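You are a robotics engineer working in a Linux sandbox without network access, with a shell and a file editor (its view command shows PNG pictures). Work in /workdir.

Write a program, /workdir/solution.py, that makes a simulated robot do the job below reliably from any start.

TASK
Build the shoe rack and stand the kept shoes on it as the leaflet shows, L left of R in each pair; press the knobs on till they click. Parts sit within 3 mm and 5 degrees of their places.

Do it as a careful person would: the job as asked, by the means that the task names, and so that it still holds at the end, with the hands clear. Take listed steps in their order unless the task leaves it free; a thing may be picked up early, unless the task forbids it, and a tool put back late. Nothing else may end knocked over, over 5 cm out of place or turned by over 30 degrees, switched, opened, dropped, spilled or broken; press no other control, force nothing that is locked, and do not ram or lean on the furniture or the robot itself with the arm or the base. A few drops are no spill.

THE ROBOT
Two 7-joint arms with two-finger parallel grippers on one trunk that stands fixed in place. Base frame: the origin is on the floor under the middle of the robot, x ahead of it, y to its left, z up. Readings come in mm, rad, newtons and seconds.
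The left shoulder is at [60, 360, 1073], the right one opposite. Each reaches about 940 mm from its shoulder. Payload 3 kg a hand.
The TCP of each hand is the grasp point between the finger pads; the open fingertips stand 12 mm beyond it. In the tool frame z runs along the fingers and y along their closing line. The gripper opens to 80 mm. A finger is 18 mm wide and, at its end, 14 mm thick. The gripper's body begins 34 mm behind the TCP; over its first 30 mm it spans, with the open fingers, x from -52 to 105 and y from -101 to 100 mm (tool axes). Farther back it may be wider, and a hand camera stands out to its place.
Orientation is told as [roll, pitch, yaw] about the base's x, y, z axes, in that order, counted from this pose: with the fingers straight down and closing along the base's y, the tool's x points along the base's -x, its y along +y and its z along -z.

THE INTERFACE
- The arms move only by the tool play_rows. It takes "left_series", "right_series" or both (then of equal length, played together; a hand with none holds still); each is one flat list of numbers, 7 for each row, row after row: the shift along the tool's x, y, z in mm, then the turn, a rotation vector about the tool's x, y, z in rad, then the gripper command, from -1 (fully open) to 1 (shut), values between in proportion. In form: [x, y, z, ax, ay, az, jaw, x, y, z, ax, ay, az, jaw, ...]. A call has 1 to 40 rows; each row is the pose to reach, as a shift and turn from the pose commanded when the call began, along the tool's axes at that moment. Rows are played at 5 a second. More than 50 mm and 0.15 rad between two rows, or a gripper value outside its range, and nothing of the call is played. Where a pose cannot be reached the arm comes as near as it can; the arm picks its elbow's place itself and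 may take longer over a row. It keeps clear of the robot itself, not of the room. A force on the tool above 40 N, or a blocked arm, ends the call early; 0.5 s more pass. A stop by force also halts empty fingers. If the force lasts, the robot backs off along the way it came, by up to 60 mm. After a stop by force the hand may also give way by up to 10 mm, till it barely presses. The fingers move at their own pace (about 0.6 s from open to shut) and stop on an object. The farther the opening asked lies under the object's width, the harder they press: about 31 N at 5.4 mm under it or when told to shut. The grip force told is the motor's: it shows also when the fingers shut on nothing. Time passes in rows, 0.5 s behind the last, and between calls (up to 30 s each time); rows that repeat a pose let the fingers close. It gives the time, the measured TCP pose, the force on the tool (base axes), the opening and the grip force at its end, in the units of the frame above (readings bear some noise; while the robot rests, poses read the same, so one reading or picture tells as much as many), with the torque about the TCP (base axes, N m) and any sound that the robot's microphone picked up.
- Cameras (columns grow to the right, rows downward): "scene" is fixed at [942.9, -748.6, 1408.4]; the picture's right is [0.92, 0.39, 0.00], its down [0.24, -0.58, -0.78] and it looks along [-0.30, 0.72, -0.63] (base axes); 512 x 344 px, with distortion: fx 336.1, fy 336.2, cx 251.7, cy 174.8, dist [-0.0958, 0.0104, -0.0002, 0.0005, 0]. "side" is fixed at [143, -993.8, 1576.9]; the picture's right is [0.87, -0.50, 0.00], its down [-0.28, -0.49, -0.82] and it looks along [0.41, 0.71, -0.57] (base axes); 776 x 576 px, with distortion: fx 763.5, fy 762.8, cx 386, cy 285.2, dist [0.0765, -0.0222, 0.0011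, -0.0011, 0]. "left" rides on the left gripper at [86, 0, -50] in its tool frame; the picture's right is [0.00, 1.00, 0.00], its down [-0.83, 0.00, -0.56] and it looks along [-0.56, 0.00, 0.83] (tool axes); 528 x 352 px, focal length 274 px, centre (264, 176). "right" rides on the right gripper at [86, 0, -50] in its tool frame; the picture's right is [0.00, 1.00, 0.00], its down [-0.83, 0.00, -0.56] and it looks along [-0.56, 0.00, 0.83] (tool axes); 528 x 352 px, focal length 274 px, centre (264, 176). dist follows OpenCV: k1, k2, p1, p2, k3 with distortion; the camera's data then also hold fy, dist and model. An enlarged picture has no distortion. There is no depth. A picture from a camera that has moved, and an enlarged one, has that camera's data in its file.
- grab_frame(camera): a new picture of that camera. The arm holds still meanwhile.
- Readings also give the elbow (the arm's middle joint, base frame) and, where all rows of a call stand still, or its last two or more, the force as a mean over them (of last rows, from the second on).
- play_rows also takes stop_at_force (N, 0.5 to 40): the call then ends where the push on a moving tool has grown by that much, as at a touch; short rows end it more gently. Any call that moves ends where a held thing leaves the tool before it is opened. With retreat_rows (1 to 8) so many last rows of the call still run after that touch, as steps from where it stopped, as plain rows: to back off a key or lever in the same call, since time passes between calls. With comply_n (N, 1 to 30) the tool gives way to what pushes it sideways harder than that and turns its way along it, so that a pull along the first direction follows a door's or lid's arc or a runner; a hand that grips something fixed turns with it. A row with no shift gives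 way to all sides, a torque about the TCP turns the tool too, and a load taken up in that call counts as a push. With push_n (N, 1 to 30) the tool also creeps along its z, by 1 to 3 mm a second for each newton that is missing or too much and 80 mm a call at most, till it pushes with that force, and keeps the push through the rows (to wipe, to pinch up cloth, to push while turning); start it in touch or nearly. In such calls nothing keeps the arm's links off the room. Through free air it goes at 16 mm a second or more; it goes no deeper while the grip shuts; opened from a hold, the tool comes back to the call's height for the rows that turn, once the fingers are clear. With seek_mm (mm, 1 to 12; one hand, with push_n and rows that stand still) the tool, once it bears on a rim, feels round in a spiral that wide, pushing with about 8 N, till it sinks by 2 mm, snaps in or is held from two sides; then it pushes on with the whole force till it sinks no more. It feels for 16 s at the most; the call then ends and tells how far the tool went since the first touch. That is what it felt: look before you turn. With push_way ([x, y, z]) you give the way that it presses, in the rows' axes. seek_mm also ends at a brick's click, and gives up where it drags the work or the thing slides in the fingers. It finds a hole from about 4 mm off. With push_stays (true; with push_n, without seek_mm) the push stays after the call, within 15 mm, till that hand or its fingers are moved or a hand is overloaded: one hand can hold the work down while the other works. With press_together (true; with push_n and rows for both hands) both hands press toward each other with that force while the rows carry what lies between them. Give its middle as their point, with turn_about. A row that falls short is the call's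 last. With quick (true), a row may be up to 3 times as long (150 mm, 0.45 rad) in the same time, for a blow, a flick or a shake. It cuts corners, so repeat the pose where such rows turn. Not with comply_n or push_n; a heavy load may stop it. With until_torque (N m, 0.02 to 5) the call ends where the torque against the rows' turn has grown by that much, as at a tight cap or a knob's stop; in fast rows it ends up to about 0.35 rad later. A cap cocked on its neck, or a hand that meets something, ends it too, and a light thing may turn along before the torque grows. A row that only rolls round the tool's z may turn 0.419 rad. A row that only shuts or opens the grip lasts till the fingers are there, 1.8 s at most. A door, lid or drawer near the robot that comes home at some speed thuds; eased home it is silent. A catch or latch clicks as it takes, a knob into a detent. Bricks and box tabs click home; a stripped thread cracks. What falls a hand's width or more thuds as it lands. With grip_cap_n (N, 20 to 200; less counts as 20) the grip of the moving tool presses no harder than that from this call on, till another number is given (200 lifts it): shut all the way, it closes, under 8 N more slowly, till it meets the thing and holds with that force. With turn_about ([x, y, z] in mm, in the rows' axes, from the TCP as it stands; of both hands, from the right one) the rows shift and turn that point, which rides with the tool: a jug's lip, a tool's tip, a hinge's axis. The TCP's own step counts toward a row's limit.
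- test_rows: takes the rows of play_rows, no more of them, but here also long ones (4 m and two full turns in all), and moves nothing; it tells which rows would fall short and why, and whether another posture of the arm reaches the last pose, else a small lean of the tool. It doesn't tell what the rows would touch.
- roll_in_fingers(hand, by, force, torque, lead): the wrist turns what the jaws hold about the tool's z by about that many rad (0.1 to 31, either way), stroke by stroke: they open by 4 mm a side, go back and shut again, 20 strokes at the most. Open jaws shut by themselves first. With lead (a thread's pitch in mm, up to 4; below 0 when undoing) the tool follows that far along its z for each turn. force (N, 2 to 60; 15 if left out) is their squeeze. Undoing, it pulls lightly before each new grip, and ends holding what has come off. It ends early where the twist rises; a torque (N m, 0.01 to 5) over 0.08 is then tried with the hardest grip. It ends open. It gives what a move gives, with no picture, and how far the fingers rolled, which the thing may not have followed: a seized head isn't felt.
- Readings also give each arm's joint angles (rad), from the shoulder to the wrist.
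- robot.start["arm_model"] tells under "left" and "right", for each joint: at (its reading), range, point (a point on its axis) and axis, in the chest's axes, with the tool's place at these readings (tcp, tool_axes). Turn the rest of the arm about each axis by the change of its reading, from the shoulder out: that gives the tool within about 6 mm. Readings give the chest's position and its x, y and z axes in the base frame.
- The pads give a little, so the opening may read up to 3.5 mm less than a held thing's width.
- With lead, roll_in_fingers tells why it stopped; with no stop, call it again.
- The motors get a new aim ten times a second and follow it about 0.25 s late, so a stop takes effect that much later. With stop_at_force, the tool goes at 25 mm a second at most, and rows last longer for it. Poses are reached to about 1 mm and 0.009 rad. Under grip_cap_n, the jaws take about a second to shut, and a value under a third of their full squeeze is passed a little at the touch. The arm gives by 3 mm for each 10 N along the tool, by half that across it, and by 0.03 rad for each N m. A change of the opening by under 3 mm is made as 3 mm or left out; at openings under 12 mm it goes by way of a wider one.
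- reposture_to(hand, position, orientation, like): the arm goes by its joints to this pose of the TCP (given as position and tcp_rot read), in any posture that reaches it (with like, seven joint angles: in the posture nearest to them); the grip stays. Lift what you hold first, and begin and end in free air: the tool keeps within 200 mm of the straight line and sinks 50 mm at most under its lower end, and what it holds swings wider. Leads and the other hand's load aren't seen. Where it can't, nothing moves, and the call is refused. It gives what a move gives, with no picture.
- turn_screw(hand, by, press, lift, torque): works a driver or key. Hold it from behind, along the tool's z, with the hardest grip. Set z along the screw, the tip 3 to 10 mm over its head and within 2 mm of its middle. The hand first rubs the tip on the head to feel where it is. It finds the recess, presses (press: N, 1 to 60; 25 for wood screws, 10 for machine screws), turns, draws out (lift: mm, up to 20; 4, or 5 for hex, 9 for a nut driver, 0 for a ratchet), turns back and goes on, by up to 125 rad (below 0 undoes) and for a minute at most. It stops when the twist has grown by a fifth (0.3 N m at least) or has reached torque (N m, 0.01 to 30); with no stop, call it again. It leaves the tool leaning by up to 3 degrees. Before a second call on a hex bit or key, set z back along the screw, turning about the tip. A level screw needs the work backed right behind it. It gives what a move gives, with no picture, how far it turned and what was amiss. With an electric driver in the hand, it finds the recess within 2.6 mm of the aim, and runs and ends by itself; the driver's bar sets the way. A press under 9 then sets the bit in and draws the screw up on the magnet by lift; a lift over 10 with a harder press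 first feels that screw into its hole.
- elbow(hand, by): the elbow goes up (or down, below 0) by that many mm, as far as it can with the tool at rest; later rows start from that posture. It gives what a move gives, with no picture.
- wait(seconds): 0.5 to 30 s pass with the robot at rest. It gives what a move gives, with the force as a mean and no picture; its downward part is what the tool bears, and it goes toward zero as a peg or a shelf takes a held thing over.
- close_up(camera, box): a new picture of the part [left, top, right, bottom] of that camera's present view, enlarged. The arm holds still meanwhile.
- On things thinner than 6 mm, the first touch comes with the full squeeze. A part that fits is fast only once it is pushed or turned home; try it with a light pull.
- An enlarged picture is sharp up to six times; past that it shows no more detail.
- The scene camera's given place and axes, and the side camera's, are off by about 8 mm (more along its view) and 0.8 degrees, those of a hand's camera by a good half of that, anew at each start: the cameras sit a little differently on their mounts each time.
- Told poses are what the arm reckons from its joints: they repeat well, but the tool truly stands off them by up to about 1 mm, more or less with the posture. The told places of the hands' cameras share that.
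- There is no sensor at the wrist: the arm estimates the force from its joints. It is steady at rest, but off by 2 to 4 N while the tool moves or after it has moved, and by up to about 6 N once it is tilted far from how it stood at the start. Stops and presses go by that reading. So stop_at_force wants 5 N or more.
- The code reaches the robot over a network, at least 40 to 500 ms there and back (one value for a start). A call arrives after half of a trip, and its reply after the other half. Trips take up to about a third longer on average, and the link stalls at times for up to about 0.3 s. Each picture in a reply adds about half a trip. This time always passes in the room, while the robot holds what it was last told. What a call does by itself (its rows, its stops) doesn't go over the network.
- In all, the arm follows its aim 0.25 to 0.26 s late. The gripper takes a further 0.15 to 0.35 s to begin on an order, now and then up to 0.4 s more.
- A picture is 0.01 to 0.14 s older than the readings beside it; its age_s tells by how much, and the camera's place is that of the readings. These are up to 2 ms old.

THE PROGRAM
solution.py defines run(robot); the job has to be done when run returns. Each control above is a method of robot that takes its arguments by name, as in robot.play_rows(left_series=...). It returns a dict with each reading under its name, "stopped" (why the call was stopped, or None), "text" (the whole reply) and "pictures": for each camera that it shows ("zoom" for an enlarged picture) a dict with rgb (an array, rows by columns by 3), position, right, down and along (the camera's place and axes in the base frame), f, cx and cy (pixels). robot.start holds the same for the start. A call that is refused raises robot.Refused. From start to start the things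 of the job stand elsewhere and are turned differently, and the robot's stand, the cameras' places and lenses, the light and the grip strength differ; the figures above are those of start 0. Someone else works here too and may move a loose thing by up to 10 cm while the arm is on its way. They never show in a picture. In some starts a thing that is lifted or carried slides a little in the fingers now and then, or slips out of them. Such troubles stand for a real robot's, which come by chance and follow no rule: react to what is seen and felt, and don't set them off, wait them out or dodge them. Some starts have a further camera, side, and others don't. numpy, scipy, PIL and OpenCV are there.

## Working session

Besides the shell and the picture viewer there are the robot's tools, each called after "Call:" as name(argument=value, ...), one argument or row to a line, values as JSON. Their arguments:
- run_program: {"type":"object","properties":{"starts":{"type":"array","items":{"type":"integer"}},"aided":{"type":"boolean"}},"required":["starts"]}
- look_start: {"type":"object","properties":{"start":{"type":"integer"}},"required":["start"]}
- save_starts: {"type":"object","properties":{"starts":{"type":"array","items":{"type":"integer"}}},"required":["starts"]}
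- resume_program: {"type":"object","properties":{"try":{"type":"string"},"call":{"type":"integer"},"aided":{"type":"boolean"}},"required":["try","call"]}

Start 0 reads:
time_s: 0.0
left_position: [494.5, 156.1, 999.1]
left_tcp_rot: [0.0, 0.0, 0.0]
left_wrist_force: [0.0, 0.0, 0.0]
left_torque: [0.0, 0.0, 0.0]
left_gripper_width: 79.9
left_finger_force: 0.0
left_joint angles: [0.349, -0.106, 0.089, 2.393, 0.012, 0.855, 0.429]
left_elbow: [101.9, 337.1, 1395.9]
right_position: [472.1, -303.4, 1033.9]
right_tcp_rot: [0.002, 0.0, -0.002]
right_wrist_force: [0.0, 0.0, 0.0]
right_torque: [0.0, 0.0, 0.0]
right_gripper_width: 79.9
right_finger_force: 0.0
right_joint angles: [0.054, -0.356, 0.079, 2.548, 0.035, 0.948, 0.11]
right_elbow: [27.0, -355.2, 1398.0]
chest position: [-0.0, -0.1, 1072.8]
chest axes: [[1.0, 0.0004, 0.0], [-0.0004, 1.0, 0.0], [0.0, 0.0, 1.0]]
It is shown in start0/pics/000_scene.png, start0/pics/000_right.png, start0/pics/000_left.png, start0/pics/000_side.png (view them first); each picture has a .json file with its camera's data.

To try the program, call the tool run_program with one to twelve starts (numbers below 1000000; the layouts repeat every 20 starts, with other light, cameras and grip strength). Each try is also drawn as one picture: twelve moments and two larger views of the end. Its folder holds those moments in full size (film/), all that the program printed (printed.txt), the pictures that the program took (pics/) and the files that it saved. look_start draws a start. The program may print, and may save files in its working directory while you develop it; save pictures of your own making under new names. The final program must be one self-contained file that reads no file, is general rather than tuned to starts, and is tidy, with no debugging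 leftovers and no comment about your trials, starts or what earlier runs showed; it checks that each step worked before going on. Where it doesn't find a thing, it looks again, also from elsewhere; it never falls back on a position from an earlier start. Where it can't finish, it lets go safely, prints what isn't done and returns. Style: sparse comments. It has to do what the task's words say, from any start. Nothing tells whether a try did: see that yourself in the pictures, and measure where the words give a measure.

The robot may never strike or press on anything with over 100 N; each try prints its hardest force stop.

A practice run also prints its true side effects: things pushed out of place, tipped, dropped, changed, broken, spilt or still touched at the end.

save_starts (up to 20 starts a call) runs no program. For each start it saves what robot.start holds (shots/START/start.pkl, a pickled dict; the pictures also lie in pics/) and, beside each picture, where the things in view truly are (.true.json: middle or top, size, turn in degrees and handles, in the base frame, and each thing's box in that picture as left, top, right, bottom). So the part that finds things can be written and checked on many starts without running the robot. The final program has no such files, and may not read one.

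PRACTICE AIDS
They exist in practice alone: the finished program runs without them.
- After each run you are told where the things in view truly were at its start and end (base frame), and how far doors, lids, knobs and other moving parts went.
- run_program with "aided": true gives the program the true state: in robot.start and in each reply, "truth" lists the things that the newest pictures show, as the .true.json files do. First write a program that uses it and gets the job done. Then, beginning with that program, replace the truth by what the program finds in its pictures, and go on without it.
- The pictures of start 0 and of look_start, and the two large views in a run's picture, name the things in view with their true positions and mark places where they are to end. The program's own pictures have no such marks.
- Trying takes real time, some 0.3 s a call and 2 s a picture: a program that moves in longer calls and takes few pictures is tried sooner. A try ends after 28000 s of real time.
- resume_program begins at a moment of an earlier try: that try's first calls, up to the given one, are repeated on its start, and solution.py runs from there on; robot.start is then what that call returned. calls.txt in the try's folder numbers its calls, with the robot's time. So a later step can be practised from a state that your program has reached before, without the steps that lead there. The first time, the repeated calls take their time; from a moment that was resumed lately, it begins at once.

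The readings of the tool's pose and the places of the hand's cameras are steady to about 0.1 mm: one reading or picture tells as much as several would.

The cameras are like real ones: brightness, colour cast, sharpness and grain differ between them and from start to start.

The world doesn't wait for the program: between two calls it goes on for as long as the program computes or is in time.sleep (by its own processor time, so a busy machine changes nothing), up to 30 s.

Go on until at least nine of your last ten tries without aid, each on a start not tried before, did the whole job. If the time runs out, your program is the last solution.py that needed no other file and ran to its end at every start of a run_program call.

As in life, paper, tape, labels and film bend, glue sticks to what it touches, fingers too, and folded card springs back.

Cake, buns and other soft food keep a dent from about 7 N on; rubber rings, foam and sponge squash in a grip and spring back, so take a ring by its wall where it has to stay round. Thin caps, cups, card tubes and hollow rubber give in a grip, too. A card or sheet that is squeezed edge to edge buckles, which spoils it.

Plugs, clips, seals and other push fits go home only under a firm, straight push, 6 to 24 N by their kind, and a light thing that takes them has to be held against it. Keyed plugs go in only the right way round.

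```bash
cd /workdir; ls -laR . | head -50; for f in start0/pics/*.json; do echo $f; cat $f; echo; done; nproc; free -g
```

```text
.:
total 16
drwxr-xr-x  4 agent agent 4096 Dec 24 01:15 .
drwxr-xr-x 22 root  root  4096 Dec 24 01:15 ..
drwxr-xr-x  2 agent agent 4096 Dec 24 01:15 pics
drwxr-xr-x  3 agent agent 4096 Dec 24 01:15 start0

./pics:
total 8
drwxr-xr-x 2 agent agent 4096 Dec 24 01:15 .
drwxr-xr-x 4 agent agent 4096 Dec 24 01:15 ..

./start0:
total 12
drwxr-xr-x 3 agent agent 4096 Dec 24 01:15 .
drwxr-xr-x 4 agent agent 4096 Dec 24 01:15 ..
drwxr-xr-x 2 agent agent 4096 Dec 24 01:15 pics

./start0/pics:
total 1604
drwxr-xr-x 2 agent agent   4096 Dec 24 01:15 .
drwxr-xr-x 3 agent agent   4096 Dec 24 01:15 ..
-rw-r--r-- 1 agent agent    192 Jan  1  1970 000_left.json
-rw-r--r-- 1 agent agent 267212 Jan  1  1970 000_left.png
-rw-r--r-- 1 agent agent    195 Jan  1  1970 000_right.json
-rw-r--r-- 1 agent agent 325313 Jan  1  1970 000_right.png
-rw-r--r-- 1 agent agent    275 Jan  1  1970 000_scene.json
-rw-r--r-- 1 agent agent 313450 Jan  1  1970 000_scene.png
-rw-r--r-- 1 agent agent    272 Jan  1  1970 000_side.json
-rw-r--r-- 1 agent agent 703799 Jan  1  1970 000_side.png
start0/pics/000_left.json
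{"position": [407.9, 155.4, 1048.9], "right": [-0.0015, 1.0, -0.0008], "down": [0.8265, 0.0017, 0.563], "along": [0.563, 0.0002, -0.8265], "f": 274.5, "cx": 264.0, "cy": 176.0, "age_s": 0.038}
start0/pics/000_right.json
{"position": [386.2, -302.9, 1083.8], "right": [0.0014, 1.0, 0.0005], "down": [0.8264, -0.0016, 0.5631], "along": [0.5631, -0.0003, -0.8264], "f": 274.5, "cx": 264.0, "cy": 176.0, "age_s": 0.027}
start0/pics/000_scene.json
{"position": [942.9, -748.6, 1408.4], "right": [0.9227, 0.3855, 0.0], "down": [0.2431, -0.5818, -0.7762], "along": [-0.2992, 0.7162, -0.6305], "f": 336.1, "cx": 251.7, "cy": 174.8, "fy": 336.2, "dist": [-0.0958, 0.0104, -0.0002, 0.0005, 0], "model": "radial", "age_s": 0.031}
start0/pics/000_side.json
{"position": [143.0, -993.8, 1576.9], "right": [0.8654, -0.5011, 0.0], "down": [-0.2837, -0.49, -0.8242], "along": [0.413, 0.7133, -0.5663], "f": 763.5, "cx": 386.0, "cy": 285.2, "fy": 762.8, "dist": [0.0765, -0.0222, 0.0011, -0.0011, 0], "model": "radial", "age_s": 0.02}
2
               total        used        free      shared  buff/cache   available
Mem:               3           0           3           0           0           3
Swap:              0           0           0
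```

View /workdir/start0/pics/000_scene.png

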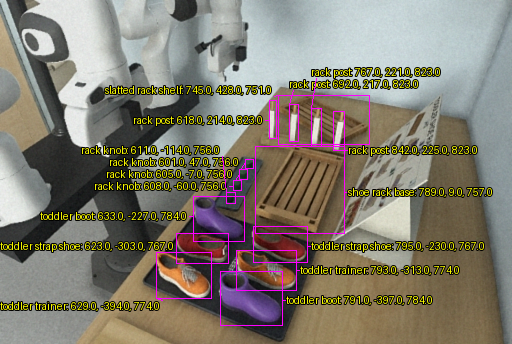

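View /workdir/start0/pics/000_side.png

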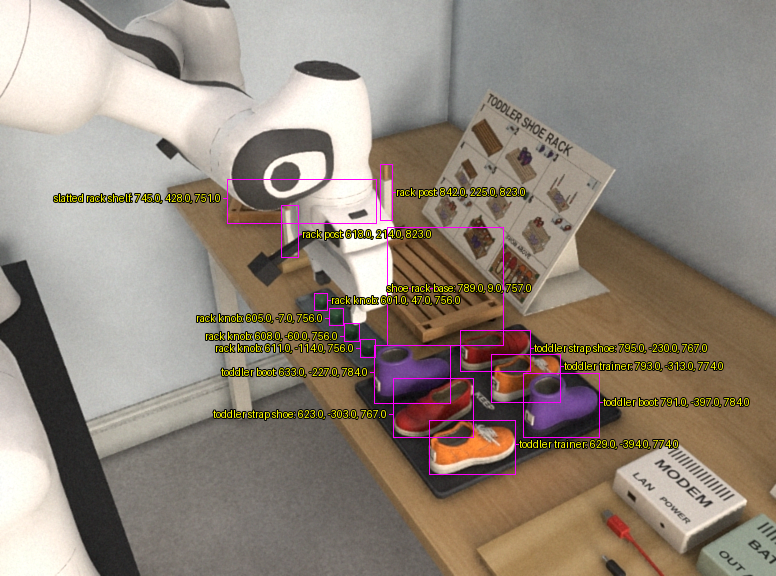

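View /workdir/start0/pics/000_left.png

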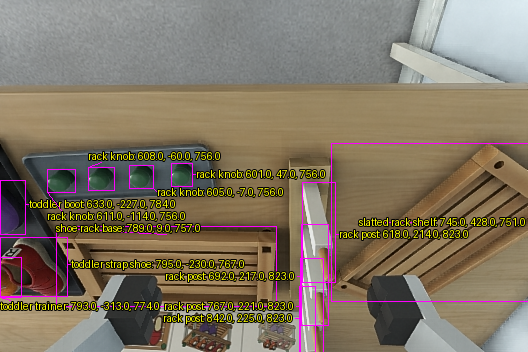

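View /workdir/start0/pics/000_right.png

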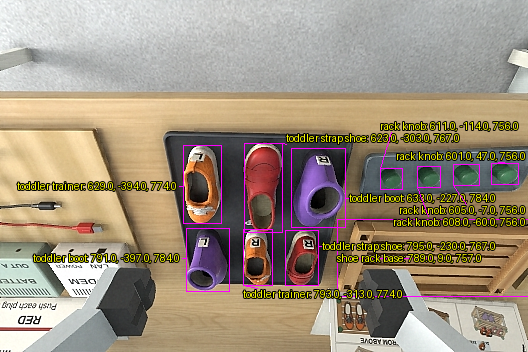

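Call:
save_starts(
  starts=[0,1,2,3,4,5,6,7,8,9,10,11,12,13,14,15,16,17,18,19],
)

```text
shots/0: start.pkl, pics/000_scene.true.json, pics/000_right.true.json, pics/000_left.true.json, pics/000_side.true.json
shots/1: start.pkl, pics/000_scene.true.json, pics/000_right.true.json, pics/000_left.true.json, pics/000_side.true.json
shots/2: start.pkl, pics/000_scene.true.json, pics/000_right.true.json, pics/000_left.true.json, pics/000_side.true.json
shots/3: start.pkl, pics/000_scene.true.json, pics/000_right.true.json, pics/000_left.true.json, pics/000_side.true.json
shots/4: start.pkl, pics/000_scene.true.json, pics/000_right.true.json, pics/000_left.true.json, pics/000_side.true.json
shots/5: start.pkl, pics/000_scene.true.json, pics/000_right.true.json, pics/000_left.true.json, pics/000_side.true.json
shots/6: start.pkl, pics/000_scene.true.json, pics/000_right.true.json, pics/000_left.true.json, pics/000_side.true.json
shots/7: start.pkl, pics/000_scene.true.json, pics/000_right.true.json, pics/000_left.true.json, pics/000_side.true.json
shots/8: start.pkl, pics/000_scene.true.json, pics/000_right.true.json, pics/000_left.true.json, pics/000_side.true.json
shots/9: start.pkl, pics/000_scene.true.json, pics/000_right.true.json, pics/000_left.true.json, pics/000_side.true.json
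shots/10: start.pkl, pics/000_scene.true.json, pics/000_right.true.json, pics/000_left.true.json, pics/000_side.true.json
shots/11: start.pkl, pics/000_scene.true.json, pics/000_right.true.json, pics/000_left.true.json, pics/000_side.true.json
shots/12: start.pkl, pics/000_scene.true.json, pics/000_right.true.json, pics/000_left.true.json, pics/000_side.true.json
shots/13: start.pkl, pics/000_scene.true.json, pics/000_right.true.json, pics/000_left.true.json, pics/000_side.true.json
shots/14: start.pkl, pics/000_scene.true.json, pics/000_right.true.json, pics/000_left.true.json, pics/000_side.true.json
shots/15: start.pkl, pics/000_scene.true.json, pics/000_right.true.json, pics/000_left.true.json, pics/000_side.true.json
shots/16: start.pkl, pics/000_scene.true.json, pics/000_right.true.json, pics/000_left.true.json, pics/000_side.true.json
shots/17: start.pkl, pics/000_scene.true.json, pics/000_right.true.json, pics/000_left.true.json, pics/000_side.true.json
shots/18: start.pkl, pics/000_scene.true.json, pics/000_right.true.json, pics/000_left.true.json, pics/000_side.true.json
shots/19: start.pkl, pics/000_scene.true.json, pics/000_right.true.json, pics/000_left.true.json, pics/000_side.true.json
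```

```bash
cd /workdir; ls shots/0/pics; cat shots/0/pics/000_scene.true.json; echo; cat shots/0/pics/000_side.true.json; python3 -c "
import pickle
d=pickle.load(open('shots/0/start.pkl','rb'))
for k,v in d.items():
    if k!='pictures': print(k, v)
print({k:list(v.keys()) for k,v in d['pictures'].items()})
import cv2,scipy,numpy,sys; print(cv2.__version__,scipy.__version__,numpy.__version__,sys.version)
"; pip list 2>/dev/null; which gcc g++ cc
```

```text
000_left.json
000_left.png
000_left.true.json
000_right.json
000_right.png
000_right.true.json
000_scene.json
000_scene.png
000_scene.true.json
000_side.json
000_side.png
000_side.true.json
{"time_s": 0.0, "things": [{"name": "shoe rack base", "centre": [789.0, 9.0, 757.0], "size": [320.0, 168.0, 34.0], "yaw": -92.0, "tilt": 0, "foot_top_z": [740.0, 774.0], "box": [255, 146, 344, 233]}, {"name": "slatted rack shelf", "centre": [745.0, 428.0, 751.0], "size": [168.0, 320.0, 22.0], "yaw": 59.0, "tilt": 0, "foot_top_z": [740.0, 762.0], "box": [278, 95, 369, 144]}, {"name": "rack post", "centre": [618.0, 214.0, 823.0], "size": [18.0, 18.0, 154.0], "yaw": -87.0, "tilt": 0, "foot_top_z": [746.0, 899.0], "box": [269, 100, 276, 138]}, {"name": "rack post", "centre": [692.0, 217.0, 823.0], "size": [18.0, 18.0, 154.0], "yaw": -87.0, "tilt": 0, "foot_top_z": [746.0, 899.0], "box": [289, 104, 298, 141]}, {"name": "rack post", "centre": [767.0, 221.0, 823.0], "size": [18.0, 18.0, 154.0], "yaw": -87.0, "tilt": 0, "foot_top_z": [746.0, 899.0], "box": [311, 108, 321, 146]}, {"name": "rack post", "centre": [842.0, 225.0, 823.0], "size": [18.0, 18.0, 154.0], "yaw": -87.0, "tilt": 0, "foot_top_z": [746.0, 899.0], "box": [333, 111, 344, 150]}, {"name": "toddler boot", "centre": [791.0, -397.0, 784.0], "size": [56.0, 134.0, 80.0], "yaw":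 -87.0, "tilt": 0, "foot_top_z": [744.0, 824.0], "box": [220, 271, 282, 325]}, {"name": "toddler boot", "centre": [633.0, -227.0, 784.0], "size": [56.0, 134.0, 80.0], "yaw": -94.0, "tilt": 0, "foot_top_z": [744.0, 824.0], "box": [193, 196, 244, 241]}, {"name": "toddler strap shoe", "centre": [623.0, -303.0, 767.0], "size": [54.0, 134.0, 45.0], "yaw": 91.0, "tilt": 0, "foot_top_z": [744.0, 789.0], "box": [176, 233, 228, 263]}, {"name": "toddler strap shoe", "centre": [795.0, -230.0, 767.0], "size": [54.0, 134.0, 45.0], "yaw": -93.0, "tilt": 0, "foot_top_z": [744.0, 789.0], "box": [253, 226, 307, 262]}, {"name": "toddler trainer", "centre": [629.0, -394.0, 774.0], "size": [52.0, 134.0, 60.0], "yaw": -95.0, "tilt": 0, "foot_top_z": [744.0, 804.0], "box": [156, 252, 211, 298]}, {"name": "toddler trainer", "centre": [793.0, -313.0, 774.0], "size": [52.0, 134.0, 60.0], "yaw": -89.0, "tilt": 0, "foot_top_z": [744.0, 804.0], "box": [236, 250, 296, 290]}, {"name": "rack knob", "centre": [601.0, 47.0, 756.0], "size": [25.0, 25.0, 25.0], "yaw": 93.0, "tilt": 0, "foot_top_z": [744.0, 769.0], "box": [245, 159, 253, 168]}, {"name": "rack knob", "centre": [605.0, -7.0, 756.0], "size": [25.0, 25.0, 25.0], "yaw": 93.0, "tilt": 0, "foot_top_z": [744.0, 769.0], "box": [239, 169, 247, 179]}, {"name": "rack knob", "centre": [608.0, -60.0, 756.0], "size": [25.0, 25.0, 25.0], "yaw": 93.0, "tilt": 0, "foot_top_z": [744.0, 769.0], "box": [233, 180, 241, 190]}, {"name": "rack knob", "centre": [611.0, -114.0, 756.0], "size": [25.0, 25.0, 25.0], "yaw": 93.0, "tilt": 0, "foot_top_z": [744.0, 769.0], "box": [226, 192, 235, 203]}]}
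{"time_s": 0.0, "things": [{"name": "shoe rack base", "centre": [789.0, 9.0, 757.0], "size": [320.0, 168.0, 34.0], "yaw": -92.0, "tilt": 0, "foot_top_z": [740.0, 774.0], "box": [387, 227, 503, 345]}, {"name": "slatted rack shelf", "centre": [745.0, 428.0, 751.0], "size": [168.0, 320.0, 22.0], "yaw": 59.0, "tilt": 0, "foot_top_z": [740.0, 762.0], "box": [227, 179, 376, 223]}, {"name": "rack post", "centre": [618.0, 214.0, 823.0], "size": [18.0, 18.0, 154.0], "yaw": -87.0, "tilt": 0, "foot_top_z": [746.0, 899.0], "box": [281, 205, 298, 257]}, {"name": "rack post", "centre": [692.0, 217.0, 823.0], "size": [18.0, 18.0, 154.0], "yaw": -87.0, "tilt": 0, "foot_top_z": [746.0, 899.0]}, {"name": "rack post", "centre": [767.0, 221.0, 823.0], "size": [18.0, 18.0, 154.0], "yaw": -87.0, "tilt": 0, "foot_top_z": [746.0, 899.0]}, {"name": "rack post", "centre": [842.0, 225.0, 823.0], "size": [18.0, 18.0, 154.0], "yaw": -87.0, "tilt": 0, "foot_top_z": [746.0, 899.0], "box": [380, 164, 392, 220]}, {"name": "toddler boot", "centre": [791.0, -397.0, 784.0], "size": [56.0, 134.0, 80.0], "yaw": -87.0, "tilt": 0, "foot_top_z": [744.0, 824.0], "box": [523, 373, 599, 437]}, {"name": "toddler boot", "centre": [633.0, -227.0, 784.0], "size": [56.0, 134.0, 80.0], "yaw": -94.0, "tilt": 0, "foot_top_z": [744.0, 824.0], "box": [374, 345, 450, 403]}, {"name": "toddler strap shoe", "centre": [623.0, -303.0, 767.0], "size": [54.0, 134.0, 45.0], "yaw": 91.0, "tilt": 0, "foot_top_z": [744.0, 789.0], "box": [393, 378, 473, 437]}, {"name": "toddler strap shoe", "centre": [795.0, -230.0, 767.0], "size": [54.0, 134.0, 45.0], "yaw": -93.0, "tilt": 0, "foot_top_z": [744.0, 789.0], "box": [460, 330, 530, 371]}, {"name": "toddler trainer", "centre": [629.0, -394.0, 774.0], "size": [52.0, 134.0, 60.0], "yaw": -95.0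, "tilt": 0, "foot_top_z": [744.0, 804.0], "box": [429, 420, 515, 474]}, {"name": "toddler trainer", "centre": [793.0, -313.0, 774.0], "size": [52.0, 134.0, 60.0], "yaw": -89.0, "tilt": 0, "foot_top_z": [744.0, 804.0], "box": [491, 354, 560, 402]}, {"name": "rack knob", "centre": [601.0, 47.0, 756.0], "size": [25.0, 25.0, 25.0], "yaw": 93.0, "tilt": 0, "foot_top_z": [744.0, 769.0], "box": [314, 293, 327, 310]}, {"name": "rack knob", "centre": [605.0, -7.0, 756.0], "size": [25.0, 25.0, 25.0], "yaw": 93.0, "tilt": 0, "foot_top_z": [744.0, 769.0], "box": [329, 308, 343, 325]}, {"name": "rack knob", "centre": [608.0, -60.0, 756.0], "size": [25.0, 25.0, 25.0], "yaw": 93.0, "tilt": 0, "foot_top_z": [744.0, 769.0], "box": [344, 323, 359, 341]}, {"name": "rack knob", "centre": [611.0, -114.0, 756.0], "size": [25.0, 25.0, 25.0], "yaw": 93.0, "tilt": 0, "foot_top_z": [744.0, 769.0], "box": [360, 339, 375, 357]}]}stopped None
text time_s: 0.0
left_position: [494.5, 156.1, 999.1]
left_tcp_rot: [0.0, 0.0, 0.0]
left_wrist_force: [0.0, 0.0, 0.0]
left_torque: [0.0, 0.0, 0.0]
left_gripper_width: 79.9
left_finger_force: 0.0
left_joint angles: [0.349, -0.106, 0.089, 2.393, 0.012, 0.855, 0.429]
left_elbow: [101.9, 337.1, 1395.9]
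right_position: [472.1, -303.4, 1033.9]
right_tcp_rot: [0.002, 0.0, -0.002]
right_wrist_force: [0.0, 0.0, 0.0]
right_torque: [0.0, 0.0, 0.0]
right_gripper_width: 79.9
right_finger_force: 0.0
right_joint angles: [0.054, -0.356, 0.079, 2.548, 0.035, 0.948, 0.11]
right_elbow: [27.0, -355.2, 1398.0]
chest position: [-0.0, -0.1, 1072.8]
chest axes: [[1.0, 0.0004, 0.0], [-0.0004, 1.0, 0.0], [0.0, 0.0, 1.0]]
time_s 0.0
left_position [494.5, 156.1, 999.1]
left_tcp_rot [0.0, 0.0, 0.0]
left_wrist_force [0.0, 0.0, 0.0]
left_torque [0.0, 0.0, 0.0]
left_gripper_width 79.9
left_finger_force 0.0
left_joint angles [0.349, -0.106, 0.089, 2.393, 0.012, 0.855, 0.429]
left_elbow [101.9, 337.1, 1395.9]
right_position [472.1, -303.4, 1033.9]
right_tcp_rot [0.002, 0.0, -0.002]
right_wrist_force [0.0, 0.0, 0.0]
right_torque [0.0, 0.0, 0.0]
right_gripper_width 79.9
right_finger_force 0.0
right_joint angles [0.054, -0.356, 0.079, 2.548, 0.035, 0.948, 0.11]
right_elbow [27.0, -355.2, 1398.0]
chest position [-0.0, -0.1, 1072.8]
chest axes [[1.0, 0.0004, 0.0], [-0.0004, 1.0, 0.0], [0.0, 0.0, 1.0]]
arm_model {'left': {'at': [0.34872, -0.10716, 0.08954, 2.39337, 0.01292, 0.85521, 0.4297], 'range': [[-2.86234, 2.86234], [-1.72788, 1.72788], [-2.86234, 2.86234], [0.10472, 3.03687], [-2.86234, 2.86234], [-0.57596, 3.12414], [-3.64774, 2.07694]], 'point': [[60.0, 360.0, 0.0], [60.0, 360.0, 0.0], [28.2, 371.5, 314.2], [102.5, 336.7, 323.0], [414.7, 192.6, 133.2], [414.7, 192.6, 133.2], [494.7, 156.0, 26.2]], 'axis': [[0.0, 0.0, -1.0], [0.3417, 0.9398, 0.0], [0.1005, -0.0365, -0.9943], [0.4238, 0.9057, 0.0096], [-0.6861, 0.3141, 0.6562], [0.4161, 0.9093, -0.0002], [0.0002, 0.0002, 1.0]], 'slides': [False, False, False, False, False, False, False], 'tcp': [494.7, 155.9, -73.8], 'tool_axes': [[-1.0, -0.0005,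 0.0002], [-0.0005, 1.0, -0.0002], [-0.0002, -0.0002, -1.0]]}, 'right': {'at': [0.0548, -0.35552, 0.07906, 2.54818, 0.03508, 0.94806, 0.11083], 'range': [[-2.86234, 2.86234], [-1.72788, 1.72788], [-2.86234, 2.86234], [0.10472, 3.03687], [-2.86234, 2.86234], [-0.57596, 3.12414], [-3.64774, 2.07694]], 'point': [[60.0, -360.0, 0.0], [60.0, -360.0, 0.0], [-49.8, -366.0, 296.2], [26.8, -355.3, 324.9], [384.4, -313.3, 167.9], [384.4, -313.3, 167.9], [471.9, -303.7, 60.9]], 'axis': [[0.0, 0.0, 1.0], [-0.0547, 0.9985, 0.0], [-0.3475, -0.019, 0.9375], [-0.1285, 0.9913, -0.0275], [0.8075, 0.0885, -0.5831], [-0.1082, 0.9941, 0.001], [0.0001, 0.001, -1.0]], 'slides': [False, False, False, False, False, False, False], 'tcp': [471.9, -303.6, -39.1], 'tool_axes': [[-1.0, 0.0023, -0.0001], [0.0023, 1.0, 0.001], [0.0001, 0.001, -1.0]]}}
{'scene': ['position', 'right', 'down', 'along', 'f', 'cx', 'cy', 'fy', 'dist', 'model', 'age_s', 'rgb'], 'right': ['position', 'right', 'down', 'along', 'f', 'cx', 'cy', 'age_s', 'rgb'], 'left': ['position', 'right', 'down', 'along', 'f', 'cx', 'cy', 'age_s', 'rgb'], 'side': ['position', 'right', 'down', 'along', 'f', 'cx', 'cy', 'fy', 'dist', 'model', 'age_s', 'rgb']}
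4.12.0 1.16.1 2.3.5 3.13.15 (main, Aug  5 2026, 12:25:43) [GCC 15.3.0]which: no gcc in (/usr/local/sbin:/usr/local/bin:/usr/sbin:/usr/bin:/sbin:/bin)
which: no g++ in (/usr/local/sbin:/usr/local/bin:/usr/sbin:/usr/bin:/sbin:/bin)
which: no cc in (/usr/local/sbin:/usr/local/bin:/usr/sbin:/usr/bin:/sbin:/bin)
```

```bash
cd /workdir; mkdir -p dev v; cat > dev/summ.py <<'E'
import pickle,json,glob
for s in range(20):
    d=pickle.load(open(f'shots/{s}/start.pkl','rb'))
    th={}
    for c in ['scene','side','left','right']:
        for t in json.load(open(f'shots/{s}/pics/000_{c}.true.json'))['things']:
            th[(t['name'],tuple(t['centre']))]=t
    print('==',s,d['left_position'],d['right_position'],d['chest position'],d['chest axes'][0],d['pictures']['scene']['position'],d['pictures']['side']['position'])
    for t in th.values():
        print('  ',t['name'],t['centre'],t['size'],t['yaw'],t['tilt'],t['foot_top_z'])
E
python3 dev/summ.py > dev/summ.txt; head -120 dev/summ.txt; grep == dev/summ.txt
```

```text
== 0 [494.5, 156.1, 999.1] [472.1, -303.4, 1033.9] [-0.0, -0.1, 1072.8] [1.0, 0.0004, 0.0] [ 942.9 -748.6 1408.4] [ 143.  -993.8 1576.9]
   shoe rack base [789.0, 9.0, 757.0] [320.0, 168.0, 34.0] -92.0 0 [740.0, 774.0]
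   slatted rack shelf [745.0, 428.0, 751.0] [168.0, 320.0, 22.0] 59.0 0 [740.0, 762.0]
   rack post [618.0, 214.0, 823.0] [18.0, 18.0, 154.0] -87.0 0 [746.0, 899.0]
   rack post [692.0, 217.0, 823.0] [18.0, 18.0, 154.0] -87.0 0 [746.0, 899.0]
   rack post [767.0, 221.0, 823.0] [18.0, 18.0, 154.0] -87.0 0 [746.0, 899.0]
   rack post [842.0, 225.0, 823.0] [18.0, 18.0, 154.0] -87.0 0 [746.0, 899.0]
   toddler boot [791.0, -397.0, 784.0] [56.0, 134.0, 80.0] -87.0 0 [744.0, 824.0]
   toddler boot [633.0, -227.0, 784.0] [56.0, 134.0, 80.0] -94.0 0 [744.0, 824.0]
   toddler strap shoe [623.0, -303.0, 767.0] [54.0, 134.0, 45.0] 91.0 0 [744.0, 789.0]
   toddler strap shoe [795.0, -230.0, 767.0] [54.0, 134.0, 45.0] -93.0 0 [744.0, 789.0]
   toddler trainer [629.0, -394.0, 774.0] [52.0, 134.0, 60.0] -95.0 0 [744.0, 804.0]
   toddler trainer [793.0, -313.0, 774.0] [52.0, 134.0, 60.0] -89.0 0 [744.0, 804.0]
   rack knob [601.0, 47.0, 756.0] [25.0, 25.0, 25.0] 93.0 0 [744.0, 769.0]
   rack knob [605.0, -7.0, 756.0] [25.0, 25.0, 25.0] 93.0 0 [744.0, 769.0]
   rack knob [608.0, -60.0, 756.0] [25.0, 25.0, 25.0] 93.0 0 [744.0, 769.0]
   rack knob [611.0, -114.0, 756.0] [25.0, 25.0, 25.0] 93.0 0 [744.0, 769.0]
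== 1 [507.7, 200.9, 1093.4] [623.5, -268.9, 1036.0] [-0.1, -0.0, 1072.9] [1.0, 0.0, 0.0] [ 827.2 -516.7 1644.9] [ 320.5  -38.9 1906.4]
   shoe rack base [656.0, 51.0, 757.0] [320.0, 168.0, 34.0] -90.0 0 [740.0, 774.0]
   slatted rack shelf [629.0, 494.0, 751.0] [168.0, 320.0, 22.0] 124.0 0 [740.0, 762.0]
   rack post [487.0, 262.0, 823.0] [18.0, 18.0, 154.0] -89.0 0 [746.0, 899.0]
   rack post [562.0, 263.0, 823.0] [18.0, 18.0, 154.0] -89.0 0 [746.0, 899.0]
   rack post [637.0, 265.0, 823.0] [18.0, 18.0, 154.0] -89.0 0 [746.0, 899.0]
   rack post [712.0, 266.0, 823.0] [18.0, 18.0, 154.0] -89.0 0 [746.0, 899.0]
   toddler boot [685.0, -346.0, 784.0] [56.0, 134.0, 80.0] -86.0 0 [744.0, 824.0]
   toddler boot [523.0, -179.0, 784.0] [56.0, 134.0, 80.0] -93.0 0 [744.0, 824.0]
   toddler strap shoe [523.0, -263.0, 767.0] [54.0, 134.0, 45.0] -87.0 0 [744.0, 789.0]
   toddler strap shoe [685.0, -179.0, 767.0] [54.0, 134.0, 45.0] -92.0 0 [744.0, 789.0]
   toddler trainer [523.0, -346.0, 774.0] [52.0, 134.0, 60.0] -94.0 0 [744.0, 804.0]
   toddler trainer [685.0, -262.0, 774.0] [52.0, 134.0, 60.0] -88.0 0 [744.0, 804.0]
   rack knob [499.0, 97.0, 756.0] [25.0, 25.0, 25.0] 81.0 0 [744.0, 769.0]
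   rack knob [491.0, 43.0, 756.0] [25.0, 25.0, 25.0] 81.0 0 [744.0, 769.0]
   rack knob [483.0, -10.0, 756.0] [25.0, 25.0, 25.0] 81.0 0 [744.0, 769.0]
   rack knob [475.0, -63.0, 756.0] [25.0, 25.0, 25.0] 81.0 0 [744.0, 769.0]
== 2 [577.4, 207.4, 1019.3] [508.9, -220.6, 1046.1] [0.0, 0.1, 1072.9] [1.0, 0.0004, 0.0] [1121.8 -936.9 1675.9] [  306.4 -1000.2  1675.9]
   shoe rack base [744.0, 13.0, 757.0] [320.0, 168.0, 34.0] -90.0 0 [740.0, 774.0]
   slatted rack shelf [724.0, 378.0, 751.0] [168.0, 320.0, 22.0] -92.0 0 [740.0, 762.0]
   rack post [604.0, 226.0, 823.0] [18.0, 18.0, 154.0] -89.0 0 [746.0, 899.0]
   rack post [679.0, 227.0, 823.0] [18.0, 18.0, 154.0] -89.0 0 [746.0, 899.0]
   rack post [754.0, 229.0, 823.0] [18.0, 18.0, 154.0] -89.0 0 [746.0, 899.0]
   rack post [829.0, 230.0, 823.0] [18.0, 18.0, 154.0] -89.0 0 [746.0, 899.0]
   toddler boot [791.0, -404.0, 784.0] [56.0, 134.0, 80.0] -88.0 0 [744.0, 824.0]
   toddler boot [636.0, -231.0, 784.0] [56.0, 134.0, 80.0] -95.0 0 [744.0, 824.0]
   toddler strap shoe [633.0, -315.0, 767.0] [54.0, 134.0, 45.0] -89.0 0 [744.0, 789.0]
   toddler strap shoe [791.0, -227.0, 767.0] [54.0, 134.0, 45.0] 103.0 0 [744.0, 789.0]
   toddler trainer [629.0, -398.0, 774.0] [52.0, 134.0, 60.0] -96.0 0 [744.0, 804.0]
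   toddler trainer [794.0, -321.0, 774.0] [52.0, 134.0, 60.0] -90.0 0 [744.0, 804.0]
   rack knob [592.0, 85.0, 756.0] [25.0, 25.0, 25.0] 91.0 0 [744.0, 769.0]
   rack knob [593.0, 31.0, 756.0] [25.0, 25.0, 25.0] 91.0 0 [744.0, 769.0]
   rack knob [594.0, -23.0, 756.0] [25.0, 25.0, 25.0] 91.0 0 [744.0, 769.0]
   rack knob [595.0, -77.0, 756.0] [25.0, 25.0, 25.0] 91.0 0 [744.0, 769.0]
== 3 [617.6, 170.2, 1070.8] [413.0, -309.3, 1035.1] [0.1, 0.1, 1073.0] [1.0, 0.0004, 0.0] [ 685.7 -885.4 1916.4] [-130.1 -950.4 2214.3]
   shoe rack base [653.0, -47.0, 757.0] [320.0, 168.0, 34.0] -92.0 0 [740.0, 774.0]
   slatted rack shelf [693.0, 367.0, 751.0] [168.0, 320.0, 22.0] -95.0 0 [740.0, 762.0]
   rack post [498.0, 185.0, 823.0] [18.0, 18.0, 154.0] -93.0 0 [746.0, 899.0]
   rack post [573.0, 182.0, 823.0] [18.0, 18.0, 154.0] -93.0 0 [746.0, 899.0]
   rack post [648.0, 178.0, 823.0] [18.0, 18.0, 154.0] -93.0 0 [746.0, 899.0]
   rack post [723.0, 175.0, 823.0] [18.0, 18.0, 154.0] -93.0 0 [746.0, 899.0]
   toddler boot [691.0, -458.0, 784.0] [56.0, 134.0, 80.0] -88.0 0 [744.0, 824.0]
   toddler boot [535.0, -285.0, 784.0] [56.0, 134.0, 80.0] -95.0 0 [744.0, 824.0]
   toddler strap shoe [532.0, -369.0, 767.0] [54.0, 134.0, 45.0] -89.0 0 [744.0, 789.0]
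   toddler strap shoe [697.0, -291.0, 767.0] [54.0, 134.0, 45.0] -94.0 0 [744.0, 789.0]
   toddler trainer [529.0, -452.0, 774.0] [52.0, 134.0, 60.0] -96.0 0 [744.0, 804.0]
   toddler trainer [694.0, -374.0, 774.0] [52.0, 134.0, 60.0] -90.0 0 [744.0, 804.0]
   rack knob [468.0, 7.0, 756.0] [25.0, 25.0, 25.0] 98.0 0 [744.0, 769.0]
   rack knob [476.0, -46.0, 756.0] [25.0, 25.0, 25.0] 98.0 0 [744.0, 769.0]
   rack knob [483.0, -100.0, 756.0] [25.0, 25.0, 25.0] 98.0 0 [744.0, 769.0]
   rack knob [490.0, -153.0, 756.0] [25.0, 25.0, 25.0] 98.0 0 [744.0, 769.0]
== 4 [610.3, 218.7, 1028.1] [547.7, -275.3, 1078.3] [-0.1, -0.1, 1073.0] [1.0, 0.0004, 0.0] [ 744.  -649.3 1538.7] [ 192.8  401.1 2172.8]
   shoe rack base [699.0, 69.0, 757.0] [320.0, 168.0, 34.0] -90.0 0 [740.0, 774.0]
   slatted rack shelf [710.0, 480.0, 751.0] [168.0, 320.0, 22.0] 105.0 0 [740.0, 762.0]
   rack post [544.0, 280.0, 823.0] [18.0, 18.0, 154.0] -88.0 0 [746.0, 899.0]
   rack post [619.0, 283.0, 823.0] [18.0, 18.0, 154.0] -88.0 0 [746.0, 899.0]
   rack post [694.0, 286.0, 823.0] [18.0, 18.0, 154.0] -88.0 0 [746.0, 899.0]
   rack post [769.0, 288.0, 823.0] [18.0, 18.0, 154.0] -88.0 0 [746.0, 899.0]
   toddler boot [745.0, -343.0, 784.0] [56.0, 134.0, 80.0] -86.0 0 [744.0, 824.0]
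   toddler boot [584.0, -176.0, 784.0] [56.0, 134.0, 80.0] -93.0 0 [744.0, 824.0]
   toddler strap shoe [583.0, -260.0, 767.0] [54.0, 134.0, 45.0] -87.0 0 [744.0, 789.0]
   toddler strap shoe [746.0, -177.0, 767.0] [54.0, 134.0, 45.0] -92.0 0 [744.0, 789.0]
   toddler trainer [583.0, -343.0, 774.0] [52.0, 134.0, 60.0] -94.0 0 [744.0, 804.0]
   toddler trainer [745.0, -260.0, 774.0] [52.0, 134.0, 60.0] -88.0 0 [744.0, 804.0]
   rack knob [548.0, 122.0, 756.0] [25.0, 25.0, 25.0] 90.0 0 [744.0, 769.0]
   rack knob [547.0, 68.0, 756.0] [25.0, 25.0, 25.0] 90.0 0 [744.0, 769.0]
   rack knob [547.0, 14.0, 756.0] [25.0, 25.0, 25.0] 90.0 0 [744.0, 769.0]
   rack knob [547.0, -40.0, 756.0] [25.0, 25.0, 25.0] 90.0 0 [744.0, 769.0]
== 5 [479.7, 247.9, 1033.8] [563.6, -226.4, 996.9] [-0.0, 0.1, 1072.9] [1.0, 0.0004, 0.0] [ 971.4 -579.4 1480.2] [ 385.7  290.7 1880.5]
   shoe rack base [685.0, 49.0, 757.0] [320.0, 168.0, 34.0] -89.0 0 [740.0, 774.0]
   slatted rack shelf [676.0, 472.0, 751.0] [168.0, 320.0, 22.0] -114.0 0 [740.0, 762.0]
   rack post [490.0, 287.0, 823.0] [18.0, 18.0, 154.0] -90.0 0 [746.0, 899.0]
   rack post [565.0, 287.0, 823.0] [18.0, 18.0, 154.0] -90.0 0 [746.0, 899.0]
   rack post [640.0, 287.0, 823.0] [18.0, 18.0, 154.0] -90.0 0 [746.0, 899.0]
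   rack post [715.0, 287.0, 823.0] [18.0, 18.0, 154.0] -90.0 0 [746.0, 899.0]
   toddler boot [669.0, -345.0, 784.0] [56.0, 134.0, 80.0] -85.0 0 [744.0, 824.0]
   toddler boot [504.0, -181.0, 784.0] [56.0, 134.0, 80.0] -92.0 0 [744.0, 824.0]
   toddler strap shoe [506.0, -265.0, 767.0] [54.0, 134.0, 45.0] -86.0 0 [744.0, 789.0]
   toddler strap shoe [666.0, -179.0, 767.0] [54.0, 134.0, 45.0] -91.0 0 [744.0, 789.0]
   toddler trainer [507.0, -348.0, 774.0] [52.0, 134.0, 60.0] -93.0 0 [744.0, 804.0]
   toddler trainer [668.0, -262.0, 774.0] [52.0, 134.0, 60.0] -87.0 0 [744.0, 804.0]
   rack knob [502.0, 147.0, 756.0] [25.0, 25.0, 25.0] 88.0 0 [744.0, 769.0]
   rack knob [500.0, 93.0, 756.0] [25.0, 25.0, 25.0] 88.0 0 [744.0, 769.0]
   rack knob [498.0, 39.0, 756.0] [25.0, 25.0, 25.0] 88.0 0 [744.0, 769.0]
   rack knob [495.0, -15.0, 756.0] [25.0, 25.0, 25.0] 88.0 0 [744.0, 769.0]
== 6 [465.7, 272.4, 995.5] [654.5, -182.3, 1028.0] [0.1, -0.1, 1072.9] [1.0, 0.0004, 0.0] [ 142.4 -658.1 1383.8] [  -93.2 -1275.6  1738. ]
   shoe rack base [586.0, 100.0, 757.0] [320.0, 168.0, 34.0] -91.0 0 [740.0, 774.0]
   slatted rack shelf [521.0, 493.0, 751.0] [168.0, 320.0, 22.0] -100.0 0 [740.0, 762.0]
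   rack post [417.0, 333.0, 823.0] [18.0, 18.0, 154.0] -94.0 0 [746.0, 899.0]
   rack post [492.0, 329.0, 823.0] [18.0, 18.0, 154.0] -94.0 0 [746.0, 899.0]
   rack post [567.0, 324.0, 823.0] [18.0, 18.0, 154.0] -94.0 0 [746.0, 899.0]
   rack post [642.0, 320.0, 823.0] [18.0, 18.0, 154.0] -94.0 0 [746.0, 899.0]
   toddler boot [587.0, -299.0, 784.0] [56.0, 134.0, 80.0] -88.0 0 [744.0, 824.0]
   toddler boot [430.0, -127.0, 784.0] [56.0, 134.0, 80.0] -95.0 0 [744.0, 824.0]
   toddler strap shoe [427.0, -211.0, 767.0] [54.0, 134.0, 45.0] -89.0 0 [744.0, 789.0]
   toddler strap shoe [592.0, -132.0, 767.0] [54.0, 134.0, 45.0] -94.0 0 [744.0, 789.0]
   toddler trainer [425.0, -294.0, 774.0] [52.0, 134.0, 60.0] -96.0 0 [744.0, 804.0]
   toddler trainer [589.0, -215.0, 774.0] [52.0, 134.0, 60.0] -90.0 0 [744.0, 804.0]
   rack knob [430.0, 200.0, 756.0] [25.0, 25.0, 25.0] 81.0 0 [744.0, 769.0]
   rack knob [422.0, 146.0, 756.0] [25.0, 25.0, 25.0] 81.0 0 [744.0, 769.0]
   rack knob [414.0, 93.0, 756.0] [25.0, 25.0, 25.0] 81.0 0 [744.0, 769.0]
   rack knob [405.0, 40.0, 756.0] [25.0, 25.0, 25.0] 81.0 0 [744.0, 769.0]
== 7 [556.5, 268.6, 1006.2] [618.3, -325.0, 1000.8] [-0.1, 0.0, 1072.9] [1.0, 0.0004, 0.0] [  63.6 -545.9 1999.7] [ 649.2 -481.7 1723. ]
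== 0 [494.5, 156.1, 999.1] [472.1, -303.4, 1033.9] [-0.0, -0.1, 1072.8] [1.0, 0.0004, 0.0] [ 942.9 -748.6 1408.4] [ 143.  -993.8 1576.9]
== 1 [507.7, 200.9, 1093.4] [623.5, -268.9, 1036.0] [-0.1, -0.0, 1072.9] [1.0, 0.0, 0.0] [ 827.2 -516.7 1644.9] [ 320.5  -38.9 1906.4]
== 2 [577.4, 207.4, 1019.3] [508.9, -220.6, 1046.1] [0.0, 0.1, 1072.9] [1.0, 0.0004, 0.0] [1121.8 -936.9 1675.9] [  306.4 -1000.2  1675.9]
== 3 [617.6, 170.2, 1070.8] [413.0, -309.3, 1035.1] [0.1, 0.1, 1073.0] [1.0, 0.0004, 0.0] [ 685.7 -885.4 1916.4] [-130.1 -950.4 2214.3]
== 4 [610.3, 218.7, 1028.1] [547.7, -275.3, 1078.3] [-0.1, -0.1, 1073.0] [1.0, 0.0004, 0.0] [ 744.  -649.3 1538.7] [ 192.8  401.1 2172.8]
== 5 [479.7, 247.9, 1033.8] [563.6, -226.4, 996.9] [-0.0, 0.1, 1072.9] [1.0, 0.0004, 0.0] [ 971.4 -579.4 1480.2] [ 385.7  290.7 1880.5]
== 6 [465.7, 272.4, 995.5] [654.5, -182.3, 1028.0] [0.1, -0.1, 1072.9] [1.0, 0.0004, 0.0] [ 142.4 -658.1 1383.8] [  -93.2 -1275.6  1738. ]
== 7 [556.5, 268.6, 1006.2] [618.3, -325.0, 1000.8] [-0.1, 0.0, 1072.9] [1.0, 0.0004, 0.0] [  63.6 -545.9 1999.7] [ 649.2 -481.7 1723. ]
== 8 [546.2, 334.1, 1102.9] [657.5, -188.5, 1092.3] [-0.2, -0.0, 1073.0] [1.0, 0.0004, 0.0] [ 132.8 -591.8 1397.1] [  350.7 -1361.   1751.5]
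== 9 [586.2, 241.4, 1074.3] [609.5, -322.0, 1070.6] [-0.1, 0.1, 1072.9] [1.0, 0.0004, 0.0] [ 999.3 -561.9 1543.9] [  39.  -573.3 1988.1]
== 10 [500.2, 164.8, 1059.6] [520.7, -304.5, 1033.0] [0.1, -0.1, 1072.9] [1.0, 0.0004, 0.0] [ 728.9 -711.5 1469.8] [  288.9 -1109.7  2140. ]
== 11 [512.1, 118.4, 1043.2] [576.6, -371.5, 994.7] [-0.1, -0.0, 1073.1] [1.0, 0.0, 0.0] [  80.3 -693.8 1497.1] [ -177.6 -1145.2  1117.7]
== 12 [607.8, 275.5, 1061.4] [531.6, -178.4, 992.8] [0.2, -0.1, 1073.0] [1.0, 0.0, 0.0] [ 849.3 -548.2 1557.4] [ 163.7 -721.9 1874.9]
== 13 [553.5, 332.5, 1034.0] [592.6, -231.2, 1032.0] [-0.0, -0.2, 1072.9] [1.0, 0.0004, 0.0] [ 968.8 -873.1 1691.3] [ 342.9   34.9 1874. ]
== 14 [662.2, 150.4, 1000.5] [605.0, -337.0, 1052.8] [-0.0, 0.1, 1073.1] [1.0, 0.0004, 0.0] [ 140.3 -641.1 1558. ] [ -170.7 -1393.3  1646.9]
== 15 [451.6, 244.7, 1091.4] [591.1, -322.4, 999.6] [0.2, -0.0, 1073.0] [1.0, 0.0004, 0.0] [ 672.4 -521.1 1677.2] [ 359.3   49.  1870.7]
== 16 [547.5, 342.8, 1042.7] [405.8, -61.4, 1062.8] [0.1, -0.0, 1072.8] [1.0, 0.0, 0.0] [ 715.7 -568.1 1472.7] [  98.  -554.7 1473. ]
== 17 [523.0, 113.9, 1010.1] [518.1, -354.7, 1078.4] [-0.1, -0.1, 1073.1] [1.0, 0.0, 0.0] [  83.5  100.  2240.4] [ 686.1  -19.2 1902.9]
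== 18 [459.8, 274.6, 1038.6] [620.1, -264.8, 1019.9] [0.1, 0.1, 1072.8] [1.0, 0.0, 0.0] [ 319.4 -775.6 1850.3] [ 169.2  -87.2 1807.7]
== 19 [609.7, 175.3, 1098.9] [546.2, -387.6, 1078.7] [0.0, 0.0, 1072.9] [1.0, 0.0004, 0.0] [ 882.3 -912.1 1865.6] [ 408.  -65. 1886.]
```

```bash
cd /workdir; cat > dev/mont.py <<'E'
import pickle,numpy as np,cv2
ims=[]
for s in range(20):
    d=pickle.load(open(f'shots/{s}/start.pkl','rb'))
    im=d['pictures']['scene']['rgb'][:,:,::-1].copy()
    print(im.shape)
    cv2.putText(im,str(s),(5,20),0,0.7,(0,255,255),2)
    ims.append(im)
for k in range(2):
    a=ims[k*10:k*10+10]+[np.zeros_like(ims[0])]*2
    cv2.imwrite(f'v/scenes{k}.png',np.vstack([np.hstack(a[i*3:i*3+3]) for i in range(4)]))
E
python3 dev/mont.py | sort | uniq -c
```

```text
     20 (344, 512, 3)
```

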